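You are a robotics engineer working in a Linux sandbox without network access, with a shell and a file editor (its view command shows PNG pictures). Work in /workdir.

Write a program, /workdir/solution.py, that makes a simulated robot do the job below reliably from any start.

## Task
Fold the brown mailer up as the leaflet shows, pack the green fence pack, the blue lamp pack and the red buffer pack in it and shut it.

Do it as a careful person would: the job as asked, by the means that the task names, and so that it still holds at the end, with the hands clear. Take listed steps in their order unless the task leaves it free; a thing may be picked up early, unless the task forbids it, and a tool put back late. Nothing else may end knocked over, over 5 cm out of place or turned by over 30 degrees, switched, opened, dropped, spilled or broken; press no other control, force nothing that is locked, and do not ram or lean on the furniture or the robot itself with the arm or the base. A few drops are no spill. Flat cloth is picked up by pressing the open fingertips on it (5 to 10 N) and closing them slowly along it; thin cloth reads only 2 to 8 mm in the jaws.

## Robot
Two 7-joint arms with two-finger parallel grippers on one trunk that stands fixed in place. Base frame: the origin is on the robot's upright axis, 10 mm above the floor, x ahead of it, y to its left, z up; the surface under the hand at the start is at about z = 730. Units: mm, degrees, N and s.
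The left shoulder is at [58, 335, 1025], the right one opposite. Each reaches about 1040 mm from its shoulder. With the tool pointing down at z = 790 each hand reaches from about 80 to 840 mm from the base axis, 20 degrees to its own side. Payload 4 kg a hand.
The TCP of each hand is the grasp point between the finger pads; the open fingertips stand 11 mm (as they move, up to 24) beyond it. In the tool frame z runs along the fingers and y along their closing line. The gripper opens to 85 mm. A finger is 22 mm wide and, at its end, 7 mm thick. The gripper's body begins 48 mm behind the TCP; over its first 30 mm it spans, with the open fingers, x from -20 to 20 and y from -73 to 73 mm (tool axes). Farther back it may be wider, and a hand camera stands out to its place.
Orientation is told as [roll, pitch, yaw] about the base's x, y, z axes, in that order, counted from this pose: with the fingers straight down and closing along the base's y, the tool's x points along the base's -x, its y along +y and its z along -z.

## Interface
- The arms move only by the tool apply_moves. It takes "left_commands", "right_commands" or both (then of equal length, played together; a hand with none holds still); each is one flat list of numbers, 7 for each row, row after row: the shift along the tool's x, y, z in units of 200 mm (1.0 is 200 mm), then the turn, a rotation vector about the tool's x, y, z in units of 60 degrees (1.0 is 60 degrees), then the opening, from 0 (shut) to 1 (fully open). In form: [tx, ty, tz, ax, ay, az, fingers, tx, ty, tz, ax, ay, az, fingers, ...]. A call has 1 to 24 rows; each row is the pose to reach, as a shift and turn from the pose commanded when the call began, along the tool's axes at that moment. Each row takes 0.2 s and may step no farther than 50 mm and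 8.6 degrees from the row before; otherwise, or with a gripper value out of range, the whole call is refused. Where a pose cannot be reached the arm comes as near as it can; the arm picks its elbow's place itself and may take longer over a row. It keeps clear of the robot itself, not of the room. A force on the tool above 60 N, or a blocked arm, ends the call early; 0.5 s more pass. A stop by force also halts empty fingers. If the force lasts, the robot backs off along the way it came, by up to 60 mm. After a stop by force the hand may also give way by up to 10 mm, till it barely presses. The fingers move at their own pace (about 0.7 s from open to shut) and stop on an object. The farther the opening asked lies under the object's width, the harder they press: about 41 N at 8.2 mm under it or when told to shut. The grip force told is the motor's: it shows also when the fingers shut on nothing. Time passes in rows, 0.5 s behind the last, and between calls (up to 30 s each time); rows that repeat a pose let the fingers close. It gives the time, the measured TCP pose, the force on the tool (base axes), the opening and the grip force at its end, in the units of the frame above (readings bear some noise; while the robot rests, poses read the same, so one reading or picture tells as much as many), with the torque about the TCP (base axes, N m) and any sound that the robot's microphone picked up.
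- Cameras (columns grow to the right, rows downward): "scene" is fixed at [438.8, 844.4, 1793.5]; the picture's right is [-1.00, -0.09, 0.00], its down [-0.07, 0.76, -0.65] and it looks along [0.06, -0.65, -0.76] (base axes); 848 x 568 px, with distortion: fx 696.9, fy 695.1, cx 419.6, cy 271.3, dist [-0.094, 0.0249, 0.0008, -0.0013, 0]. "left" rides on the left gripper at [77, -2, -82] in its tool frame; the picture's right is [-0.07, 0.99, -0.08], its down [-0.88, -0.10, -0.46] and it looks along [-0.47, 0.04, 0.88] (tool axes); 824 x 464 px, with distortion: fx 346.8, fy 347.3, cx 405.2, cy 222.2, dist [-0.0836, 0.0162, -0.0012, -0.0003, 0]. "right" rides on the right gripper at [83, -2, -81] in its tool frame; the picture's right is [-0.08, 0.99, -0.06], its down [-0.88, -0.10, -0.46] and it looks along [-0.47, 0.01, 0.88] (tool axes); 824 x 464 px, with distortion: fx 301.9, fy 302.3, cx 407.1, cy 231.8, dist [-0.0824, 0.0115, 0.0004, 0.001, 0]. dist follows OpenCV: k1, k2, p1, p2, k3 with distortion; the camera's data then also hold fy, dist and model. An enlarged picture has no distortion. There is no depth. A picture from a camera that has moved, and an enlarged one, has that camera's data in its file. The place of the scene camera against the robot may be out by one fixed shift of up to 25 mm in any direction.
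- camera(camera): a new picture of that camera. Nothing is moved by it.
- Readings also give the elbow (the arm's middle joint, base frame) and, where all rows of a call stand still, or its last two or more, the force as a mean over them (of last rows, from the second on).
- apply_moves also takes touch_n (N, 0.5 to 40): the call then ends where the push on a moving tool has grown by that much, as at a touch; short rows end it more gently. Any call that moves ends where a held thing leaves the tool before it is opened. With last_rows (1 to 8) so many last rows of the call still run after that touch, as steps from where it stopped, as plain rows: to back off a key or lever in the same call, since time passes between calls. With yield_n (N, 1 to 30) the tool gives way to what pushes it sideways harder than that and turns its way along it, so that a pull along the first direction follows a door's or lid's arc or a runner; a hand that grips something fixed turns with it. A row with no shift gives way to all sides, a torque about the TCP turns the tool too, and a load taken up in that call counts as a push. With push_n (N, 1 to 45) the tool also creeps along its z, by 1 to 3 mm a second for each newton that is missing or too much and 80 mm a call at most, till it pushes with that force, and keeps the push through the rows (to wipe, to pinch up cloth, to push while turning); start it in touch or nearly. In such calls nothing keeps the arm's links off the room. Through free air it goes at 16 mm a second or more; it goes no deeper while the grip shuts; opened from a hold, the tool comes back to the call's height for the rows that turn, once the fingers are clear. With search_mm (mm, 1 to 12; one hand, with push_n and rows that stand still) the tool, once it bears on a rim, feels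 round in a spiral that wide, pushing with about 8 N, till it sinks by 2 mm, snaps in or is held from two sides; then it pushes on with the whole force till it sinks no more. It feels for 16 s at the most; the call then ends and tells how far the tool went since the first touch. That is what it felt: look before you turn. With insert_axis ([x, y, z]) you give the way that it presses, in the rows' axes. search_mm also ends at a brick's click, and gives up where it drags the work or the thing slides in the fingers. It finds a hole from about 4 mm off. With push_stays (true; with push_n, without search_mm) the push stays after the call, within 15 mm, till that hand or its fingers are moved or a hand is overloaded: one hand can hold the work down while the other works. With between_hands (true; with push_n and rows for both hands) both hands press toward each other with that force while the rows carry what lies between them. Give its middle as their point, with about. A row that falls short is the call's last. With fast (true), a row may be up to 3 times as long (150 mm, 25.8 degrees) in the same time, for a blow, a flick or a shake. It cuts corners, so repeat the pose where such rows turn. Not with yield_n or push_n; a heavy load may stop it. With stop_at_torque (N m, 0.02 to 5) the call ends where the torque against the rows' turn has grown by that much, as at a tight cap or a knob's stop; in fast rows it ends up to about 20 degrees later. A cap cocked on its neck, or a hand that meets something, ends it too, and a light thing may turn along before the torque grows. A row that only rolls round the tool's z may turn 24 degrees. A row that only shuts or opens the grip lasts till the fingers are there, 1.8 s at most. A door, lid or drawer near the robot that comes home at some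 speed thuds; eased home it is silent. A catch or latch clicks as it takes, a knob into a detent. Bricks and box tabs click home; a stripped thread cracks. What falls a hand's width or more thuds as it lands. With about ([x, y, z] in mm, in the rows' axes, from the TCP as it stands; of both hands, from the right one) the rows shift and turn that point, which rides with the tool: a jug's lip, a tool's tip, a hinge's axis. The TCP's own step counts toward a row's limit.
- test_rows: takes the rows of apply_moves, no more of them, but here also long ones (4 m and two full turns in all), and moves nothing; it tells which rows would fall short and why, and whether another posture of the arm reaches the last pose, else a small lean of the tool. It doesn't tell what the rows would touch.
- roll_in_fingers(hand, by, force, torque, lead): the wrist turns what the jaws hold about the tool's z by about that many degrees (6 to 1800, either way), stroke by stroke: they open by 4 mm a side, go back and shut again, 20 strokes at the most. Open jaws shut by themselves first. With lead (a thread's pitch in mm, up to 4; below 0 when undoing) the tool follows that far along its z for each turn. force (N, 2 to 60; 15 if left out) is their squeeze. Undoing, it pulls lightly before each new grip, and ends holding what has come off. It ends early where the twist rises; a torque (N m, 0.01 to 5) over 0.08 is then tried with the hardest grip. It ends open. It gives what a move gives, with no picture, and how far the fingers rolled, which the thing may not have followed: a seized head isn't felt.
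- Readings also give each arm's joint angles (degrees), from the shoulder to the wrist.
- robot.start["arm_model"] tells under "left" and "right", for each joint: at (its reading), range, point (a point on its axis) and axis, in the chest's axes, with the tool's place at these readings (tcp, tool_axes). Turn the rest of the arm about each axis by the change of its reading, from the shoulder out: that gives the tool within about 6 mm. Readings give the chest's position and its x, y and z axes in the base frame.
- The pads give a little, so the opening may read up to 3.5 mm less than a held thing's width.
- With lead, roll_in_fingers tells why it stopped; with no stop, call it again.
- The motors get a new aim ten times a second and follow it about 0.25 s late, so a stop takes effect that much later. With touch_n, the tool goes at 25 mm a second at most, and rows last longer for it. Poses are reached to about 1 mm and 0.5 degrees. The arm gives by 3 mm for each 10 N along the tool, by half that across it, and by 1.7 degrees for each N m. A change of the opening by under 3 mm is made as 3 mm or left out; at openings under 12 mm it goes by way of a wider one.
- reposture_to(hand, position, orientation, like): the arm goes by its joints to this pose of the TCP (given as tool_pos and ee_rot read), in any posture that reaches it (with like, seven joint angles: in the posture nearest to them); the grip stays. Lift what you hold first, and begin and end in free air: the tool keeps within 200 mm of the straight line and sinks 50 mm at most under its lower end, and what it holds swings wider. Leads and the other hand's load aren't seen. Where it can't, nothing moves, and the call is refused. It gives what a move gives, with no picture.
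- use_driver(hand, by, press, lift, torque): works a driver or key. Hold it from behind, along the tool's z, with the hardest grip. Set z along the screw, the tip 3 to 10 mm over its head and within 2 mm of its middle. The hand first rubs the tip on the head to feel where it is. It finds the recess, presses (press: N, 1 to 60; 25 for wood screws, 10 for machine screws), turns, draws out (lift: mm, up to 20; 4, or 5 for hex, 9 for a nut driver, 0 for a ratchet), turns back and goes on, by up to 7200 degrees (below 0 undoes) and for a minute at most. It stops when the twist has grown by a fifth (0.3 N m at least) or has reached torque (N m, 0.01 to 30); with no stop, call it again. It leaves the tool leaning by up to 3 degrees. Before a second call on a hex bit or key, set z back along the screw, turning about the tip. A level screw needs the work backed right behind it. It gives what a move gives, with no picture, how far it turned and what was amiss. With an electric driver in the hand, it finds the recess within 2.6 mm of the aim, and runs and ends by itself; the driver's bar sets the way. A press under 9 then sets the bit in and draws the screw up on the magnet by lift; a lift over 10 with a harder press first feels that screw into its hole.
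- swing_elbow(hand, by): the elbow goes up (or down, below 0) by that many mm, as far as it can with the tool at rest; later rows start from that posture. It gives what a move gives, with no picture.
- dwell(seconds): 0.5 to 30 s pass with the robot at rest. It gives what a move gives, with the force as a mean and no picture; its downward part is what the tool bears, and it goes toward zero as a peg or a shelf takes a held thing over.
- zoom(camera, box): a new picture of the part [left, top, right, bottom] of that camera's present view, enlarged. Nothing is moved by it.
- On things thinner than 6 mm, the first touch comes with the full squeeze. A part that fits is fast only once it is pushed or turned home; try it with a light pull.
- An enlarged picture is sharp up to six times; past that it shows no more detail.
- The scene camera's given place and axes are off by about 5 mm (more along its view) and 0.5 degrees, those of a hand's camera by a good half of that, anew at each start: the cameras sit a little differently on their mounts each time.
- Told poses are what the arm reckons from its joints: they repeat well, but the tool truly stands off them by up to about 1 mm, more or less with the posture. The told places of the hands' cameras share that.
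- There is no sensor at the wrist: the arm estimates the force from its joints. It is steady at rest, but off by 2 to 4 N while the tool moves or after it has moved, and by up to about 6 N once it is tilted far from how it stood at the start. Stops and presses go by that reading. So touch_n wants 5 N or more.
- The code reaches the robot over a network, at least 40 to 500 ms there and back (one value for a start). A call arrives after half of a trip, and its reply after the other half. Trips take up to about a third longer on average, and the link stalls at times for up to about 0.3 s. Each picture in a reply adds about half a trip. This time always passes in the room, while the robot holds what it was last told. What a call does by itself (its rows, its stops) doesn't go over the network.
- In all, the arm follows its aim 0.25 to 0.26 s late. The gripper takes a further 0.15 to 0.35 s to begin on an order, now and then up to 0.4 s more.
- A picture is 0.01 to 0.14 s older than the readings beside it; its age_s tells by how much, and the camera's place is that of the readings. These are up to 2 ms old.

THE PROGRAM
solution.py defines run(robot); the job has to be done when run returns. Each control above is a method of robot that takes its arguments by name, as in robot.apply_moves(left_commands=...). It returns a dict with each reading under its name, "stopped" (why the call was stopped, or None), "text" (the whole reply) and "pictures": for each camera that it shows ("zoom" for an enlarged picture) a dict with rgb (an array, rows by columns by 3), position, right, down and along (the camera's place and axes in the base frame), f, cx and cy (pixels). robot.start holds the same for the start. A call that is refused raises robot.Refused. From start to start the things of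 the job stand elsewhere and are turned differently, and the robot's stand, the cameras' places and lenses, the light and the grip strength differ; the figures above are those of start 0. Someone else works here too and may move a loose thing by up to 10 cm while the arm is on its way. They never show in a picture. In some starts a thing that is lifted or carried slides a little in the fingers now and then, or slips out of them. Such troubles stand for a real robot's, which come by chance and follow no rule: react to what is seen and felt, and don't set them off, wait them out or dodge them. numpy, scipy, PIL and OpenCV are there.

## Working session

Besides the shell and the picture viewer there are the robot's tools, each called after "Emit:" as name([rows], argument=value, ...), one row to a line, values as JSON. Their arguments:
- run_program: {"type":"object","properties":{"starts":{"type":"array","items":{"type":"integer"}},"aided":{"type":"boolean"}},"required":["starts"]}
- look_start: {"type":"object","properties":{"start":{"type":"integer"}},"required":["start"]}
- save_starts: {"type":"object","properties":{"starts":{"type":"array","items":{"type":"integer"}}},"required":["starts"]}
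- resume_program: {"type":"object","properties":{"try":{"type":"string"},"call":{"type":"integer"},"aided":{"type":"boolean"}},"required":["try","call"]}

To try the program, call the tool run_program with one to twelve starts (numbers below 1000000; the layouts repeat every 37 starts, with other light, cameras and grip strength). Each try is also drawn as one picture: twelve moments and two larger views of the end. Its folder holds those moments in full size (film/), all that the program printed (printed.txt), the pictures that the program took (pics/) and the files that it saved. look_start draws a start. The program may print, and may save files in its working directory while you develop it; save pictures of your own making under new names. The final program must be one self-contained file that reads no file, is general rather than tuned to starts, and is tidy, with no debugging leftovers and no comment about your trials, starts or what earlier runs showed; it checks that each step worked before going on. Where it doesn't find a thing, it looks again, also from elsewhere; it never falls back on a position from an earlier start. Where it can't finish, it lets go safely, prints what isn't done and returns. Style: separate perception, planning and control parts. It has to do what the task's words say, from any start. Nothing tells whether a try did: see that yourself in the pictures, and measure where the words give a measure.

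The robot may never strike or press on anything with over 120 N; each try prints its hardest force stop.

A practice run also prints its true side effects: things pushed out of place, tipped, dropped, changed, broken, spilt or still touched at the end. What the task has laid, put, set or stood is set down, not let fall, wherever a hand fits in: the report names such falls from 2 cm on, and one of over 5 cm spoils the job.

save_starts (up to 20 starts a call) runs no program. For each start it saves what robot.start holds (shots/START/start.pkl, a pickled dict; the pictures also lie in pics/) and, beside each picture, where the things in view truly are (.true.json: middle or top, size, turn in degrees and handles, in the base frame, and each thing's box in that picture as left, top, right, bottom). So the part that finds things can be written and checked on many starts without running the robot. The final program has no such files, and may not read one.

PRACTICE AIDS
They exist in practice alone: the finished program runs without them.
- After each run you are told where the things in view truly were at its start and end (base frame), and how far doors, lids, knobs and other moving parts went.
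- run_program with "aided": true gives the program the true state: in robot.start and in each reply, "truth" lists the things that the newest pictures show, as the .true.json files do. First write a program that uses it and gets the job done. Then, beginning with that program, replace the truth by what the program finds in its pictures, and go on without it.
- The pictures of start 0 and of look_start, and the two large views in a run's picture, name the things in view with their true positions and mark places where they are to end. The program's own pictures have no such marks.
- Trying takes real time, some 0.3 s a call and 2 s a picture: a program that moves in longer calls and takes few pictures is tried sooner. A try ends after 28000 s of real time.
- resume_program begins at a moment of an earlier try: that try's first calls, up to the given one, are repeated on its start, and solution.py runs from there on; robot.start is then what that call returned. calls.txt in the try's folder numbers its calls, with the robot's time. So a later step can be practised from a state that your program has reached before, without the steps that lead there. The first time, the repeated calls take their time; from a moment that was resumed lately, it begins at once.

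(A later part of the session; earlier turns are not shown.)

```bash
cd /workdir && cat src/10_perception*; cat dev/hook.py; cat dev/mk
```

```text
# ======================================================================================
# Perception
# ======================================================================================

COARSE = 4            # the overlap search works on pictures shrunk by this factor
PLACE = {"x": 8, "y": 8, "yaw": 4}   # about how far a step may shift the mailer
PACK_COLOURS = {"green": (-0.3, 0.42), "blue": (-0.95, -0.05), "red": (0.8, -0.3)}   # warmth and greenness

Pack = namedtuple("Pack", "x y z yaw pitch length width height")
Blob = namedtuple("Blob", "outline labelled plain")
Edges = namedtuple("Edges", "panel first second share pixel normal")


# ---- Pictures ------------------------------------------------------------------------

def chroma(rgb):
    """Warmth (red over blue) and greenness of each pixel, neither of which depends on shade."""
    red, green, blue = np.moveaxis(np.log(rgb + 4), -1, 0)
    return np.stack([red - blue, green - (red + blue) / 2], -1)


def colour_cast(rgb):
    """The commonest chroma in a wide view, which is that of the grey table and room."""
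    smooth = cv2.GaussianBlur(rgb.astype(np.float32), (0, 0), 1.5)
    values = chroma(smooth)[(smooth.min(2) > 50) & (smooth.max(2) < 245)]
    edges = np.linspace(-0.3, 0.3, 61)
    counts = cv2.GaussianBlur(np.histogram2d(*values.T, bins=[edges, edges])[0], (0, 0), 1.5)
    counts *= np.exp(-(edges[:-1, None] / 0.2) ** 2)
    return edges[list(np.unravel_index(counts.argmax(), counts.shape))] + 0.005


def sample(image, pixels):
    """Bilinear samples of an image at a two-dimensional array of pixels; zero outside it."""
    pixels = pixels.astype(np.float32)
    return cv2.remap(image, pixels[..., 0], pixels[..., 1], cv2.INTER_LINEAR)


def mount_keys(hand):
    """Names, in a state, of the shift and turn that correct a hand camera's given place."""
    return [f"{hand} camera {part}" for part in ("x", "y", "z", "rx", "ry", "rz")]


class View:
    """A hand camera's picture, with the parts of it that show card."""

    def __init__(self, hand, picture, cast, tool):
        self.hand = hand
        self.origin = np.array(picture["position"], float)
        self.axes = np.array([picture["right"], picture["down"], picture["along"]], float).T
        self.focal = np.array([picture["f"], picture.get("fy", picture["f"])])
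        self.centre = np.array([picture["cx"], picture["cy"]])
        self.dist = np.array(picture.get("dist", np.zeros(5)), float)
        self.rgb = picture["rgb"].astype(np.float32)
        smooth = cv2.GaussianBlur(self.rgb, (0, 0), 1.0)
        self.warm, self.green = np.moveaxis(chroma(smooth) - cast.astype(np.float32), -1, 0)
        brown = np.abs(self.green - 0.04 * self.warm) < 0.05 + 0.15 * self.warm
        self.card = (np.clip(self.warm / 0.15 - 0.4, 0, 1) * brown).astype(np.float32)
        self.redness = self.rgb[..., 0] - np.float32(np.exp(cast[0])) * self.rgb[..., 2]
        self.clear = self.clear_of_fingers(tool)
        self.votes = cv2.resize((2 * self.card - 1) * self.clear, None, fx=1 / COARSE, fy=1 / COARSE,
                                interpolation=cv2.INTER_AREA)

    def clear_of_fingers(self, tool):
        rows, columns = self.card.shape
        grid = np.stack(np.meshgrid(np.arange(2, columns, 4), np.arange(2, rows, 4)), -1)
        start, rays = self.rays(grid.reshape(-1, 2), {})
        start, rays = (start - tool.p) @ tool.R, rays @ tool.R
        hidden = np.zeros(len(rays), bool)
        for x in (-13, -5, 5, 13, 22):
            _, y, z = (start + rays * (x - start[0]) / np.minimum(rays[:, :1], -1e-6)).T
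            back, out = tip_length(tool.gap) - z, np.abs(y) - tool.gap / 2
            hidden |= (back > (35 if x > 13 else -3)) & (out > np.minimum(-3, 33 - back)) & (out < 14 + 0.4 * back)
        clear = (~hidden).reshape(grid.shape[:2]).astype(np.float32)
        return cv2.resize(clear, (columns, rows), interpolation=cv2.INTER_NEAREST)

    def place(self, state):
        mount = np.array([state.get(key, 0.0) for key in mount_keys(self.hand)])
        return self.origin + self.axes @ mount[:3], self.axes @ rot(mount[3:], 1)

    def project(self, points, state):
        origin, axes = self.place(state)
        local = (points - origin) @ axes
        x, y = np.moveaxis(local[..., :2] / np.maximum(local[..., 2:], 10), -1, 0)
        k1, k2, p1, p2, k3 = self.dist
        r2 = np.minimum(x * x + y * y, 4)
        radial = 1 + r2 * (k1 + r2 * (k2 + r2 * k3)) + 2 * (p1 * y + p2 * x)
        return self.centre + self.focal * np.stack([x * radial + p2 * r2, y * radial + p1 * r2], -1)

    def rays(self, pixels, state):
        origin, axes = self.place(state)
        flat = (np.asarray(pixels, float) - self.centre) / self.focal
        flat = cv2.undistortPoints(flat[:, None], np.eye(3), self.dist)[:, 0]
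        return origin, np.c_[flat, np.ones(len(flat))] @ axes.T

    def on_level(self, pixels, z, state):
        """Where the rays of these pixels meet the level plane at height z."""
        origin, rays = self.rays(pixels, state)
        return origin + rays * (z - origin[2]) / np.minimum(rays[:, 2:], -1e-3)


# ---- The mailer ----------------------------------------------------------------------

def slab_corners(view, posed):
    """Corners of all panels as slabs: the face that the camera sees and the lit part of the cut edge."""
    corners = []
    for outline, normal in posed.values():
        toward = normal * np.sign((view.origin - outline[0]) @ normal)
        corners += [outline + toward * CARD / 2, outline + toward * CARD * 0.2]
    return np.concatenate(corners)


def panel_hulls(view, state, posed):
    """Pixels of the slabs' corners and, for each panel, the indices of those that outline it."""
    pixels = view.project(slab_corners(view, posed), state)
    hulls, first = [], 0
    for outline, _ in posed.values():
        own = pixels[first:first + 2 * len(outline)].astype(np.float32)
        hulls.append(first + cv2.convexHull(own, returnPoints=False).ravel())
        first += len(own)
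    return pixels, hulls


def overlap(state, views):
    """Card pixels less other pixels that the mailer would cover in this state."""
    posed, total = posed_panels(state), 0.0
    for view in views:
        pixels, hulls = panel_hulls(view, state, posed)
        pixels = np.round(((pixels + 0.5) / COARSE - 0.5) * 16).astype(np.int32)
        mask = np.zeros(view.votes.shape, np.uint8)
        for hull in hulls:
            cv2.fillConvexPoly(mask, pixels[hull], 1, shift=4)
        total += view.votes[mask > 0].sum()
    return total


def climb(state, views, steps, levels=4):
    """Coarse pattern search for the best overlap; steps gives the first stride of each free value."""
    best = overlap(state, views)
    for level in range(levels):
        for _ in range(12):
            before = best
            for key, step in steps.items():
                for sign in SIDES:
                    trial = {**state, key: state[key] + sign * step / 2 ** level}
                    score = overlap(trial, views)
                    if score > best:
                        state, best = trial, score
                        break
            if best == before:
                break
    return state


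def visible_edges(view, state, against_card=False):
    """Points along the panels' outlines that stand against the room, or also against farther card."""
    posed = posed_panels(state)
    pixels, hulls = panel_hulls(view, state, posed)
    first, second = np.concatenate(hulls), np.concatenate([np.roll(hull, -1) for hull in hulls])
    owner = np.repeat(np.arange(len(hulls)), [len(hull) for hull in hulls])
    along = pixels[second] - pixels[first]
    length = np.linalg.norm(along, axis=1) + 1e-9
    normal = along[:, ::-1] * [1, -1] / length[:, None]
    counts = np.minimum(length // 5, 60).astype(int)
    edge = np.repeat(np.arange(len(first)), counts)
    share = np.concatenate([(np.arange(count) + 0.5) / max(count, 1) for count in counts])[:, None]
    edges = Edges(owner[edge], first[edge], second[edge], share,
                  pixels[first[edge]] + share * along[edge], normal[edge])

    starts = np.searchsorted(owner, np.arange(len(hulls)))
    covered = np.zeros((len(edge), len(hulls)), bool)
    for out in (1.5, 5):
        beyond = (edges.pixel + out * edges.normal) @ normal.T - (pixels[first] * normal).sum(1)
        covered |= np.maximum.reduceat(beyond, starts, axis=1) < 0
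    if against_card:
        sight = edge_points(view, posed, edges) - view.origin
        distance = np.linalg.norm(sight, axis=1)
        for index, (outline, facing) in enumerate(posed.values()):
            reach = (outline[0] - view.origin) @ facing / (sight @ facing + 1e-9)
            covered[:, index] &= (reach - 1) * distance < 8
    keep = ~covered.any(1) & (sample(view.clear, edges.pixel[None])[0] > 0.99)
    return Edges(*(field[keep] for field in edges))


def edge_points(view, posed, edges):
    """Where these outline points are in the base frame."""
    corners = slab_corners(view, posed)
    return corners[edges.first] * (1 - edges.share) + corners[edges.second] * edges.share


def edge_offsets(view, edges, reach):
    """How many pixels outward of each point the card really ends; NaN where no end is found."""
    if not len(edges.pixel):
        return np.zeros(0)
    steps = np.arange(-reach - 4, reach + 5)
    lines = edges.pixel[:, None] + steps[:, None] * edges.normal[:, None]
    card, clear, redness = (np.lib.stride_tricks.sliding_window_view(sample(image, lines), 9, axis=1)
                            for image in (view.card, view.clear, view.redness))
    drop = (card[..., :4].mean(2) - card[..., 5:].mean(2)) * (clear.min(2) > 0.99)
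    rows, best = np.arange(len(lines)), (drop - 0.25 * np.abs(steps[4:-4]) / (reach + 4)).argmax(1)
    profile = redness[rows, best]
    inside, outside = profile[:, :2].mean(1), profile[:, -2:].mean(1)
    filled = (profile[:, 2:-2].sum(1) - 5 * outside) / np.maximum(inside - outside, 1)
    found = (drop[rows, best] > 0.55) & (np.abs(filled - 2.5) < 2.5)
    return np.where(found, best - reach + filled - 2.5, np.nan)


def refine(state, views, spreads, prior=None, reaches=(10, 5, 3, 3)):
    """Fit the values named in spreads to the card's outline; a spread is how far its value may be off."""
    keys, spread = list(spreads), np.array(list(spreads.values()), float)
    expected = np.array([(prior or state)[key] for key in keys])
    for reach in reaches:
        matches = []
        for view in views:
            edges = visible_edges(view, state)
            matches.append((view, edges, edge_offsets(view, edges, reach)))

        def misfit(trial):
            posed = posed_panels(trial)
            errors = np.concatenate([
                ((view.project(edge_points(view, posed, edges), trial) - edges.pixel) * edges.normal).sum(1) - offsets
                for view, edges, offsets in matches])
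            return errors[np.isfinite(errors)]

        errors = misfit(state)
        slopes = np.stack([(misfit({**state, key: state[key] + 0.01}) - errors) / 0.01 for key in keys], 1)
        values, change = np.array([state[key] for key in keys]), np.zeros(len(keys))
        for scale in np.geomspace(reach / 2, max(reach / 8, 0.6), 5):
            weighted = slopes.T / (1 + ((errors + slopes @ change) / scale) ** 2)
            change = np.linalg.solve(weighted @ slopes + np.diag(4 / spread ** 2),
                                     4 * (expected - values) / spread ** 2 - weighted @ errors)
        state = {**state, **dict(zip(keys, values + change))}
    return state


def support(state, views):
    """The share of the outline at which the pictures really show the card's end."""
    hits = np.concatenate([np.abs(edge_offsets(view, visible_edges(view, state), 3)) < 2.5 for view in views])
    return hits.sum() / (len(hits) + 1)


def find_blank(state, views):
    """Rough place of the flat blank from nothing but its height and about its size."""
    seeds = []
    for view in views:
        count, labels, stats, _ = cv2.connectedComponentsWithStats((view.votes > 0.5).astype(np.uint8))
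        for label in 1 + np.argsort(-stats[1:count, cv2.CC_STAT_AREA])[:2]:
            pixels = (np.argwhere(labels == label)[:, ::-1] + 0.5) * COARSE
            middle = np.percentile(view.on_level(pixels, state["z"], state), [3, 97], axis=0).mean(0)
            for yaw in range(-180, 180, 20):
                x, y, _ = middle - rot(Z, yaw) @ V * 80
                seeds.append({**state, "x": x, "y": y, "yaw": yaw})
    seeds.sort(key=lambda seed: -overlap(seed, views))
    found = [climb(seed, views, {"x": 32, "y": 32, "yaw": 12}, levels=3) for seed in seeds[:8]]
    return max(found, key=lambda one: overlap(one, views), default=None)



# ---- dev hook
import pickle
_SH={'front wall':'front','back wall':'back','left outer wall':'left outer','right outer wall':'right outer','left wall top':'left top','right wall top':'right top','left inner wall':'left inner','right inner wall':'right inner','left lid wing':'left wing','right lid wing':'right wing','tuck flap':'tuck','lid flap':'tuck'}
def _ab(k): return {'front':'F','back':'B'}.get(k,''.join(w[0] for w in k.split()) if ' ' in k else k)
class _Spy:
    def __init__(s,r): s.r=r; s.n=_CALL; s.T={}; s.start=r.start; s.Refused=r.Refused; s.log=[]; s.pics=[]
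    def __getattr__(s,name):
        def f(**kw):
            o=getattr(s.r,name)(**kw); s.n+=1
            for t in o.get('truth',[]): s.T[t['name']]=t
            if name=='apply_moves':
                if o['stopped'] and 'held thing' not in o['stopped'] and 'as was asked' not in o['stopped']: print('   stop',s.n,o['stopped'][:90])
                for l in o['text'].split('\n'):
                    if 'out of reach' in l: print('   !',s.n,l.replace('out of reach, approached as far as the arm can','OOR')[:130])
            return o
        return f
def _truth(T,s):
    t={}; R=rot(Z,s['yaw'])
    for n,e in T.items():
        if n.endswith(' ear') and abs(e['axis'][2])>.3: a=np.array(e['axis'])@R; a*=np.sign(a[2]); t[n.split()[3]]=90+np.degrees(np.arctan2(a[1],a[2]))*(1 if 'front' in n else -1)
    for n,e in T.items():
        if n=='brown mailer': t.update(x=e['centre'][0],y=e['centre'][1],yaw=e['yaw'])
        elif 'now' in e and n.startswith('brown'): t[_SH.get(n[13:],n[13:])]=e['now']
    return t
def _trace(job,tag):
    A=job.arms; m=Site(job.state); t=_truth({e['name']:e for e in A.reply.get('truth',[])},job.state); o=f'{A.robot.n} {tag}'
    for k in SIDES:
        p=A.pose(k); tip=m.local(p.p+p.R[:,2]*tip_length(p.gap))
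        if tip[2]<235 or p.gap<80: o+=f" {'LR'[k>0]}{np.round(tip).astype(int).tolist()}g{p.gap:.1f}{'/%.0f'%A.reading(k,'grip_force') if A.reading(k,'grip_force')>1 and p.gap>5 else ''}f{np.round(A.reading(k,'ft_force')@m.axes).astype(int).tolist()}".replace(', ',',')
    for k,v in t.items():
        if abs(v-job.tl.get(k,0))>1.4: o+=f' {_ab(k)}={v:.0f}'; job.tl[k]=v
    for e in A.reply.get('truth',[]):
        if e['name'].endswith(' pack'):
            c=m.local(np.array(e['centre']))
            if np.linalg.norm(c-job.tl.get(e['name'],0))>2.5 and (abs(c[0])<200 or job.tag[:2] in('12','13','14')): o+=f" {e['name'][0].upper()}{np.round(c).astype(int).tolist()}t{e.get('tilt',0):.0f}".replace(', ',','); job.tl[e['name']]=c
    open('trace.txt','a').write(o+(f" [{A.reply['heard']}]" if A.reply.get('heard') else '')+'\n')
if 'drops' in _OPT:
    _DROPS=[[float(x) for x in g.split(',') if x] for g in _OPT['drops'].split('/')]; _pp=plan_pack; _play=Arms.play; TRIES=8
    class _PL(list): pass
    def plan_pack(m,k,pack,below):
        p=_PL(_pp(m,k,pack,below)); p.args=(m,k,pack,below); return p
    def _play2(s,plan):
        if isinstance(plan,_PL):
            m,k,pack,below=plan.args; tip,turn,tilt=pack_grip(m,k,pack)
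            if beyond_wall(m,pack)<m.H+20: _print(' est',np.round(m.local(np.array(pack[:3]))).astype(int).tolist(),'p%.0f lean%.0f'%(pack.pitch,np.degrees(np.arcsin(turn[1,2]))),end=';')
            if _DROPS[below]:
                i=max(i for i,mv in enumerate(plan) if mv.pace==25 and mv.holds); high=m.H+32+pack.length/2*abs(sin(tilt-np.clip(tilt,0,35)))
                _play(s,plan[:i]); g=s.aims[k].gap; u=m.L/2+_DROPS[below].pop(0)
                t=lambda u,g: m.pose([k*u,-8,high],rot(U,11)@inward(k,np.clip(tilt,0,35)),g)
                s.follow({k:[raised(s.aims[k],max(0,high-tip[2]-25))]+[t(m.L/2+85,g)]*int(beyond_wall(m,pack)>4)+[t(u+75,g)]},25)
                s.follow({k:[t(u+10,g),t(u-15,pack.width+4)]+[t(0,pack.width+4)]*int(u>15)},25)
                T=[e for e in s.robot.camera(camera='scene').get('truth',[])+s.reply.get('truth',[]) if list(PACK_COLOURS)[below] in e['name'] and 'pack' in e['name']]
                _print('\n drop %.0f ->'%(k*u),T and (np.round(m.local(np.array(T[0]['centre']))).astype(int).tolist(),'yaw',round((T[0]['yaw']-m.state['yaw']+90)%180-90),'tilt',T[0]['tilt']),end=';')
                raise Trouble('')
        _play(s,plan)
    Arms.play=_play2
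_run=run
def run(robot):
    global _SAVED,_FIRST,_CALL
    if _MANY:
        _SAVED=min(_MANY,key=lambda s:np.linalg.norm(lookout(s['job']['state'],-1).p-robot.start['left_tool_pos'])); _FIRST,_CALL=_SAVED['step'],_SAVED['call']
    spy=_Spy(robot); J=Job; init,steps,obs,view,follow,survey,prep=J.__init__,J.steps,J.observe,Arms.view,Arms.follow,J.survey,Arms.prepare; jobs=[]
    if _SAVED: spy.start={**robot.dwell(seconds=.5),**{k:robot.start.get(k,v) for k,v in _SAVED['start'].items()}}; spy.n+=1
    def init2(s,r):
        init(s,r); jobs.append(s); s.tl={}
        if _SAVED: s.__dict__.update(_SAVED['job']); s.arms.casts=_SAVED['casts']
        if 'fallen' in _OPT: k,*sz=map(float,_OPT['fallen'].split(',')); c=list(PACK_COLOURS)[len(s.packed)]; s.carriers[c],s.sizes[c]=int(k),tuple(sz)
    def steps2(s):
        for i,(name,act,done) in enumerate(steps(s)):
            def act2(a,i=i,act=act,name=name):
                open('trace.txt','a').write(f'== {i} {name} {a}\n')
                pickle.dump(dict(step=i,attempt=a,call=spy.n,job={k:v for k,v in s.__dict__.items() if k!='arms'},casts=s.arms.casts,start={k:spy.start[k] for k in ('arm_model','chest axes','chest position')}),open('steps.pkl','ab'))
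                s.tag=f'{i}{"abcdefgh"[a]}'; act(a)
            if _FIRST<=i<=_LAST: yield name,act2,done
    def view2(s,k):
        v=view(s,k); v.rec=(spy.n,HAND[k],s.casts[k],tuple(s.pose(k))); pickle.dump((v.rec,jobs[0].tag,dict(spy.T)),open('views.pkl','ab')); return v
    def report(s,expected):
        t=_truth(spy.T,s.state); o=f' {s.tag}@{spy.n}'
        for k,v in s.state.items():
            if k in t and (abs(t[k]-v)>(2.2 if k in PLACE else 10 if k.endswith(('ear','top','inner','wing')) else 3.5)): o+=f' {_ab(k)}={t[k]:.0f}({v-t[k]:+.0f})'
            elif k in expected or (k in ('front','back') and abs(v-s.before[k])>2): o+=f' {_ab(k)}{"=" if k in t else "~"}{t.get(k,v):.0f}'
        _print(o,s.arms.heard[:5],end=';')
    def obs2(s,*outs):
        s.before=dict(s.state); spy.T={}; views=[]
        try: views=obs(s,*outs)
        finally:
            if spy.T and _SCENE: spy.camera(camera='scene')
            pickle.dump((s.tag,s.before,outs,[v.rec for v in views],dict(spy.T),s.state),open('obs.pkl','ab')); report(s,outs[0] if outs else {})
        return views
    def survey2(s,a):
        survey(s,a); m=spy.T.get('brown mailer'); _print(' '.join(f'{k}={s.state[k]:.0f}' for k in ('x','y','yaw','L','W','H')),m and np.round(np.array([s.state[k] for k in ('x','y','z','yaw','L','W')])-[*m['centre'],m['yaw'],*m['size'][:2]]+[0,0,1.5,0,0,0],1))
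    def follow2(s,*a,**kw):
        try: return follow(s,*a,**kw)
        finally: _trace(jobs[0],'')
    J.__init__,J.steps,J.observe,Arms.view,Arms.follow,J.survey=init2,steps2,obs2,view2,follow2,survey2
    _run(spy)
_print=print
def print(*a):
    if str(a[0]).startswith((' ','Not','The')) and a[0]!='  interrupted: ': _print(*[str(x)[:150] for x in a])
if 'place' in _OPT:
    _rb=Job.raise_back
    def _rb2(s,a):
        if not a:
            x,y,yaw=min((list(map(float,p.split(','))) for p in _OPT['place'].split('/')),key=lambda p:abs(p[0]-s.state['x']))[1:]; g={**s.state,'x':x,'y':y,'yaw':yaw}
            s.perform([plan_slide(Site(s.state),h,Site(g)) for h in SIDES],{k:g[k] for k in PLACE})
        _rb(s,a)
    Job.raise_back=_rb2
#!/usr/bin/env python3
"""mk [final] | mk [last=N] [from=RUN:STEP[:ATTEMPT]] [scene=0]"""
import sys,glob,pickle,re
sys.path.insert(0,'/workdir/dev'); from u import rundir
o=dict(a.split('=') if '=' in a else (a,1) for a in sys.argv[1:])
s='\n\n\n'.join(open(f).read().strip('\n') for f in sorted(glob.glob('/workdir/src/*.py')))+'\n'
if 'final' not in o:
    many=[]
    for one in o['from'].split(',') if 'from' in o else []:
        r,first,*a=one.split(':'); first=int(first); f=open(rundir(r)+'/steps.pkl','rb'); saved=None
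        while not saved or (saved['step'],saved['attempt'])!=(first,int(a[0]) if a else 0): saved=pickle.load(f)
        many.append(saved); print(rundir(r).split('/')[-1],'call',saved['call'])
    s+=f"import pickle\n_FIRST,_LAST,_CALL,_SCENE,_SAVED=0,{o.get('last',99)},0,{o.get('scene',1)},None\n_MANY=pickle.loads({pickle.dumps(many)!r})\n_OPT={o!r}\n"+open('/workdir/dev/hook.py').read()
open('/workdir/solution.py','w').write(s); exec(compile(s,'solution.py','exec'),{})
```

```bash
cd /workdir && grep -n "^def \|^class " src/20_planning.py; sed -n '/^# ---- Packs/,$p' src/20_planning.py | head -330
```

```text
21:def facing(camera, fingers=-Z):
28:def inward(k, tilt):
33:def sweep(start, end, step):
38:class Site:
71:def backed(pose, distance, gap=None):
76:def raised(pose, height, gap=None):
81:def lookout(state, k, number=0):
100:def lid_side(state):
105:def swivels(state, most=16):
112:def press(k, pose):
117:def feel_for(k, pose):
122:def let_up(k, pose):
127:def pinch(k, pose, gap, least, most, anchors=False):
133:def let_go(k, pose, gap, distance):
139:def flap_hold(m, k):
146:def front_grip(m, k, u=0.0):
152:def take_front(m, k, u=0.0):
157:def leave_front(m, k, u=0.0):
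161:def wall_grip(m, k):
166:def take_wall(m, k):
172:def leave_wall(m, k):
176:def bear_on_wall(m, k):
186:def lift_front_edge(m, k, attempt):
207:def plan_front(m, k, attempt):
223:def plan_raise_back(m, k, swivel, attempt):
246:def plan_overfold_back(m, k, swivel):
271:def plan_slide(m, k, goal):
279:def slide_states(state, goal):
286:def room_around(state, things):
294:def footprint(state):
300:def handier_place(state, table, things):
329:def plan_ears(m, k, swivel):
355:def under_side(m, k, angle, v, turn, out=0):
362:def plan_raise_side(m, k, swivel):
382:def to_ears(m, k, grip):
387:def plan_straighten(m, k, wall):
401:def hold_by_ears(m, k):
416:def plan_lock_side(m, k):
463:def beyond_wall(m, pack):
468:def lies_in_tray(m, pack):
474:def flat_in_tray(m, pack):
479:def gap_in_tray(m, z, least):
484:def lean_in_tray(m, tip, gap):
495:def pack_grip(m, k, pack):
511:def over_pack(m, k, pack, height):
516:def plan_pack(m, k, pack, below):
557:def plan_centre(m, pack):
576:def lid_site(m):
582:def plan_tuck(m, k):
602:def plan_wing(m, k):
623:def plan_shut(m, k, attempt):
662:class ArmModel:
720:def fill_rows(current, paths, pace, turn):
736:def poses_of(plan, k):
# ---- Packs ---------------------------------------------------------------------------

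def beyond_wall(m, pack):
    """How far outside the nearer side wall a pack's middle lies."""
    return abs(m.local(np.array(pack[:3]))[0]) - m.L / 2


def lies_in_tray(m, pack):
    """Whether a pack is inside the walls and leaves room for the lid, its wings and its tuck flap."""
    middle, extent = m.local(np.array(pack[:3])), np.abs(m.axes.T @ pack_axes(pack)) @ pack[5:] / 2
    return all(np.abs(middle) + extent < [m.L / 2 - WING_INSET, m.W / 2 - CARD, m.H - CARD])


def flat_in_tray(m, pack):
    """Whether a pack lies about level, down between the walls."""
    return abs(sin(pack.pitch)) < 0.3 and pack.z - m.state["z"] < m.H - 12 and beyond_wall(m, pack) < 0


def gap_in_tray(m, z, least):
    """An opening a little wider than the least that will do, as far as the walls leave the knuckles room."""
    return np.clip(m.W - 71 if z < m.H - 40 else OPEN, least, least + 5)


def lean_in_tray(m, tip, gap):
    """The lean at which the knuckles keep best clear of the lid and the front wall."""
    def intrusion(lean):
        knuckles = [(s, tip + rot(U, lean) @ [0, s * across, behind])
                    for across, behind in ((gap / 2 + 31.5, 46), (70, 97)) for s in SIDES]
        return max(0, *(s * v - m.W / 2 + (8 if z > m.H + 40 else 3)
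                        for s, (_, v, z) in knuckles if s > 0 or z < m.H + 4))

    return min(range(-10, 31), key=lambda lean: intrusion(lean) + 0.1 * abs(lean))


def pack_grip(m, k, pack):
    """A grip across a pack: the fingertips' place, the hand's axes and the tilt at which it holds the pack level."""
    along = rot(Z, pack.yaw) @ U
    sense = np.sign(along @ [0.5, k, 0])
    along, slope = sense * along @ m.axes, (sense * pack.pitch + 90) % 180 - 90
    tip, beyond = m.local(np.array(pack[:3])) + (PACK_GRIP - pack.height / 2) * Z, beyond_wall(m, pack)
    if beyond > ON_WALL:
        # Next to the mailer the hand tilts outward, so that it passes the wing.
        tilt = np.clip(slope, 25 if beyond < m.H + 20 else 0, 45)
        return tip, rot(np.cross(along, Z), tilt) @ facing(along), tilt - slope
    # The fingers come down inside the side wall, also where the pack lies right across its top.
    tip -= max(0, beyond + 23) * (np.sign(tip[0]) * U + sin(min(abs(slope), 30)) * Z)
    lean = lean_in_tray(m, tip, gap_in_tray(m, tip[2], pack.width + 5))
    return tip - pack.width / 2 * abs(sin(lean)) * Z, rot(U, lean) @ facing(along), (60 - slope) % 180 - 60


def over_pack(m, k, pack, height):
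    tip, turn, _ = pack_grip(m, k, pack)
    return m.pose(tip + height * Z, turn, OPEN)


def plan_pack(m, k, pack, below):
    """Take a pack by its long sides and set it down in the middle of the tray, on those below it."""
    tip, turn, level = pack_grip(m, k, pack)
    gap, held = pack.width - 5, (k, pack.width - 12, pack.width + 6)
    tilt, hang = np.clip(level, 0, 35), pack.length / 2 * abs(sin(level - np.clip(level, 0, 35)))
    high, rest = m.H + 32 + hang, CARD + below * PACK_HEIGHT + PACK_GRIP + hang
    low, uneven = max(m.H - 10, rest + 22), pack.width * abs(turn[2, 1])

    def at_pack(short, opening):
        return m.pose(tip - short * turn[:, 2], turn, opening)

    def tray(u, z, opening=gap, lean=0):
        # On its way in and out the hand keeps off the open lid, so that its knuckles pass the wing.
        return m.pose([k * (u - tilt / 3), -0.75 * lean, z], rot(U, lean) @ inward(k, tilt), opening)

    if beyond_wall(m, pack) > ON_WALL:
        wide = pack.width + 13
        arrive = [Move({k: [at_pack(80, wide), at_pack(30, wide)]}, pace=25)]
        carry = [raised(at_pack(0, gap), high - tip[2]), tray(m.L / 2 + 85, high, lean=11), tray(0, high, lean=11)]
    else:
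        wide, top = gap_in_tray(m, tip[2], pack.width + 5), pack.height - PACK_GRIP + uneven
        clear = top + 8 + 0.33 * abs(level)
        arrive = [Move({k: [m.pose([tip[0], tip[1] - 15, m.H + 50], rot(U, 8) @ turn, 25)]}, pace=25)]
        if flat_in_tray(m, pack):
            arrive += [Move({k: [at_pack(top + 16, 25)]}, pace=5, touch=8), feel_for(k, at_pack(top, 25))]
        arrive += [Move({k: [at_pack(clear, 25)]}, pace=5, touch=8), Move({k: [at_pack(clear, wide)] * 4})]
        carry = [raised(at_pack(0, gap), 25 + 10 * below), tray(0, max(low, tip[2] + 25))]
    loose = gap_in_tray(m, rest, pack.width + 3)
    down = [tray(0, z) for z in (*sweep(low - 4, rest + 14, 5), *sweep(rest + 12, CARD - 12, 2))]
    away = [raised(down[-1], m.H, 20), tray(0, high, 20, 11), tray(m.L / 2 + 100, high + 30, 20, 11)]
    return arrive + [Move({k: [at_pack(6 + uneven, wide)]}, pace=5, touch=8),
                     Move({k: [at_pack(0, wide)]}, pace=3, touch=6, anchors=True),
                     Move({k: [at_pack(1, gap)]}, holds=held),
                     Move({k: [raised(at_pack(0, gap), 25)]}, pace=8, holds=held),
                     Move({k: carry}, pace=25, holds=held),
                     Move({k: [tray(0, low)]}, pace=5, touch=8, holds=held),
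                     Move({k: down}, touch=6, anchors=True, holds=held),
                     Move({k: [raised(down[-1], 0, loose)]}), Move({k: [raised(down[-1], 20, loose)]}, pace=8),
                     Move({k: away}, pace=25)]


def plan_centre(m, pack):
    """Hold the tray, and with the fingertips on a pack that lies flat in it draw that to where the jaws have room."""
    top = m.local(np.array(pack[:3])) + pack.height / 2 * Z
    k, way = (1 if top[0] > 0 else -1), np.array([0, 4, top[2]]) - top
    spot = top + np.clip(way, -12, 12)
    turn = rot(U, max(lean_in_tray(m, spot, 0), 6)) @ inward(k, 20)

    def at(share, height, force=0):
        return m.pose(spot + share * way + height * Z, turn, 0, -force * Z)

    take, leave = bear_on_wall(m, -k)
    aside = m.pose([k * (m.L / 2 + 100), -15, m.H + 60], turn)
    return (take + [Move({k: [aside, backed(at(0, 16), m.H + 30)]}), Move({k: [at(0, 16)]}, pace=5, touch=8),
                    feel_for(k, at(0, 0)), Move({k: [at(0, 0, 5), at(1, 0, 5), at(1, 0, 5), at(1, 8)]}, pace=4),
                    Move({k: [backed(at(1, 8), m.H + 40), aside]}, pace=25)] + leave)


# ---- Lid -----------------------------------------------------------------------------

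def lid_site(m):
    """The mailer's frame leant over so that the open lid stands upright in it."""
    back = m.turned(rot(U, m.state["back"] - 90), V * m.W / 2)
    return back.turned(rot(U, m.state["lid"]), V * m.W / 2 + Z * m.H)


def plan_tuck(m, k):
    """Take the tuck flap from the side and roll it over; it is left springy, so that it holds the lid shut.

    A lid that hangs half shut is first stood up again by it.
    """
    crease = np.array([k * (m.L / 2 - 38), m.W / 2, m.H + m.W - LID_SHORT + 1.5])

    def at(lid, tuck):
        along = rot(U, tuck) @ Z
        return lid_site(m.changed(lid=lid)).pose(crease + along * (m.H - 35), facing(-along, -k * U - 0.35 * along))

    lid, tuck = m.state["lid"], m.state["tuck"]
    upright, (take, leave) = (-8, bear_on_wall(m, -k)) if lid > 15 else (lid, (take_wall(m, -k), leave_wall(m, -k)))
    aside = raised(m.beside(k, facing(V, -k * U - 0.5 * Z), 50, 30), 60)
    roll = [at(angle, tuck) for angle in sweep(lid, upright, 5)] + [at(upright, angle) for angle in sweep(tuck, 105, 7)]
    return (take + [Move({k: [aside, backed(at(lid, tuck), 100, 50)]})] + pinch(k, at(lid, tuck), 50, 1.5, 5)
            + [Move({k: roll}, wait=5), Move({k: [at(upright, angle) for angle in sweep(105, 60, 7.5)]})]
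            + let_go(k, at(upright, 60), 40, 100) + [Move({k: [aside]})] + leave)


def plan_wing(m, k):
    """Roll a wing in with one finger and squeeze it against the lid, with the other finger behind that."""
    lid, turn, radius, z = lid_site(m), inward(k, 80), m.H - 22, m.H + 0.53 * m.W
    crease, face = m.L / 2 - WING_INSET, m.W / 2 + 1.5

    def at(angle, out=0, behind=0):
        gap = np.interp(angle, [90, 135], [radius + 17, 0.71 * radius + 8])
        finger = face - radius * sin(angle) + 7 * cos(angle) + behind
        tip = [k * (crease + radius * cos(angle) + 5 * sin(angle) + out), finger + gap / 2 + 3.5, z]
        return lid.pose(tip, turn, gap)

    start = np.clip(m.state[f"{HAND[k]} wing"] - 10, 0, 80)
    behind, gap = 22 * max(0, 1 - start / 45), radius * sin(23) + 3.1
    squeeze = lid.pose([k * (crease - radius * cos(23)), face + 1.5 - gap / 2, z], turn, gap)
    roll = [at(start, 70, behind), at(start, 0, behind)] + [at(angle) for angle in sweep(start, 135, 15)]
    return (take_wall(m, -k)
            + [Move({k: roll}), Move({k: [squeeze] * 3}, wait=CREASE_SETS),
               Move({k: [at(angle) for angle in (135, 135, 120, 105, 90)] + [at(90, 110)]})]
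            + leave_wall(m, -k))


def plan_shut(m, k, attempt):
    """Straddle lid and tuck flap, bend the flap in, lead it behind the front wall and press the lid down."""
    hinge, deep = np.array([0, m.W / 2 + 1, m.H + 1.5]), m.W - LID_SHORT

    def astride(lid, tuck, lever, lean, slack=0):
        up, back, jaws = rot(U, lid) @ Z, rot(U, lid) @ V, rot(U, lean) @ V
        front = hinge + deep * up + rot(U, lid + tuck) @ [0, 1.5, lever]
        gap = (1.5 + (hinge - front) @ back) / (jaws @ back) + slack
        pose = m.pose(front + jaws * gap / 2, rot(U, lean) @ inward(k, 0), gap, (3 * V - 4 * Z) * (slack == 0))
        return pose, (front + jaws * gap - hinge) @ up

    flap = m.H - TUCK_SHORT
    bent = 105 + np.degrees(np.arcsin(flap / deep / 2)) + 4 * attempt
    entry = next(lid for lid in range(30, 90) if deep * cos(lid) + flap * cos(lid + bent) < 0)
    stages = [(2, 85, 25, 0, 10), (15, 95, 28, 0, 8), (30, 106, 34, 5, 2), (entry - 12, bent, flap - 25, 10),
              (entry + 3, bent, flap - 25, 12), (75, 106, 25, 15)]
    reach = astride(*stages[-1])[1]

    def on_lid(lid, force=0):
        return m.pose(hinge + rot(U, lid) @ [0, 1.5, reach] - V * 40, inward(k, 0), 80, -force * Z)

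    lid = m.state["back"] + m.state["lid"] - 90
    if lid < TUCKED:
        first = astride(lid, m.state["tuck"], 25, 0, 14)[0]
        over = m.pose([k * (m.L / 2 + 90), 40, m.H + m.W + 85], inward(k, 20), first.gap)
        tuck_in = ([Move({k: [over, raised(first, 65), raised(first, 15)]})]
                   + [Move({k: [astride(*stage)[0]]}, pace=8) for stage in stages])
    else:
        tuck_in = [Move({k: [raised(on_lid(TUCKED), 30)]})]
    take, leave = bear_on_wall(m, -k)
    return (take + tuck_in
            + [Move({k: [on_lid(77)] * 3}, pace=6),
               Move({k: [on_lid(81), on_lid(85), on_lid(90), on_lid(90, 12)]}, pace=5, wait=CREASE_SETS),
               Move({k: [raised(on_lid(90), 50), m.beside(k, inward(k, 30), 80)]})]
            + leave)


# ---- Postures and rows ---------------------------------------------------------------

class ArmModel:
    """One arm's kinematics: which posture suits a path, and how far the arm gives under a push."""

    def __init__(self, start, k):
        model, chest = start["arm_model"][HAND[k]], np.array(start["chest axes"]).T
        self.k, self.zero, self.limits = k, np.array(model["at"], float), np.array(model["range"], float)
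        self.points = np.array(model["point"]) @ chest.T + start["chest position"]
        self.axes = np.array([unit(axis) for axis in model["axis"]]) @ chest.T
        self.tool = Pose(chest @ model["tcp"] + start["chest position"], chest @ np.array(model["tool_axes"]).T, 0)

    def forward(self, joints):
        """The tool's pose and each joint's point and axis."""
        turn, shift, points, axes = np.eye(3), np.zeros(3), [], []
        for point, axis, change in zip(self.points, self.axes, joints - self.zero):
            points.append(turn @ point + shift)
            axes.append(turn @ axis)
            turn = turn @ rot(axis, change)
            shift = points[-1] - turn @ point
        return Pose(turn @ self.tool.p + shift, turn @ self.tool.R, 0), np.array(points), np.array(axes)

    def solve(self, joints, pose, rounds, free=np.ones(7)):
        """The joints that reach the pose by the least motion, what is left to go (mm) and the elbow's place."""
        for _ in range(rounds):
            tool, points, axes = self.forward(joints)
            error = np.r_[(pose.p - tool.p) / 1000, np.radians(turn_of(pose.R @ tool.R.T))]
            slopes = np.c_[np.cross(axes, tool.p - points) / 1000, axes].T * free
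            step = np.degrees(slopes.T @ np.linalg.solve(slopes @ slopes.T + 1e-4 * np.eye(6), error))
            joints = joints + step * min(1, 20 / (np.abs(step).max() + 1e-9))
        return joints, 1000 * np.linalg.norm(error[:3]), points[3]

    def margin(self, joints, rows):
        """The least room, in about degrees, that joints and elbow keep while the arm follows the rows."""
        least = 25.0
        for pose in rows:
            joints, miss, elbow = self.solve(joints, pose, 3)
            least = min(least, *(joints - self.limits[:, 0]), *(self.limits[:, 1] - joints), 26 - 10 * miss,
                        (-self.k * elbow[1] - 80) / 5, (elbow[2] - 950) / 8)
        return least

    def give(self, joints, push):
        """How far past a thing the hand must be sent to bear on it with this push."""
        tool, points, axes = self.forward(joints)
        fingers = tool.R[:, 2]
        levers = np.cross(axes, tool.p + 20 * fingers - points)
        return (1.17e-6 * levers.T @ levers + 0.155 * np.eye(3) + 0.145 * np.outer(fingers, fingers)) @ push

    def best_posture(self, poses):
        """The joints to start these poses with, and their margin."""
        rows, options = fill_rows({0: poses[0]}, {0: poses}, 60, 15)[0], []
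        for swing in (-50, -30, -70, -10, -90):
            seed = np.array([0.6 * swing, 50, swing, 85, 0, 70, 86], float)
            joints = self.solve(seed, poses[0], 20, free=np.arange(7) != 2)[0]
            options.append((joints, self.margin(joints, rows)))
            if options[-1][1] >= 20:
                break
        return max(options, key=lambda option: option[1])


def fill_rows(current, paths, pace, turn):
    """Evenly spaced poses, equally many for each hand, from the current poses through the paths."""
    rows = {k: [] for k in paths}
    for index in range(max(map(len, paths.values()))):
        goal = {k: path[min(index, len(path) - 1)] for k, path in paths.items()}
        turns = {k: turn_of(current[k].R.T @ goal[k].R) for k in paths}
        shifts = {k: goal[k].p - current[k].p for k in paths}
        count = max(1, *(int(np.ceil(max(np.linalg.norm(shifts[k]) / pace, np.linalg.norm(turns[k]) / turn)))
                         for k in paths))
        for k in paths:
            rows[k] += [Pose(current[k].p + share * shifts[k], current[k].R @ rot(turns[k], share), goal[k].gap)
                        for share in np.arange(1, count + 1) / count]
        current = goal
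    return rows


def poses_of(plan, k):
    """All poses that a plan has for one hand."""
    return [pose for move in plan for pose in move.paths.get(k, [])]
```

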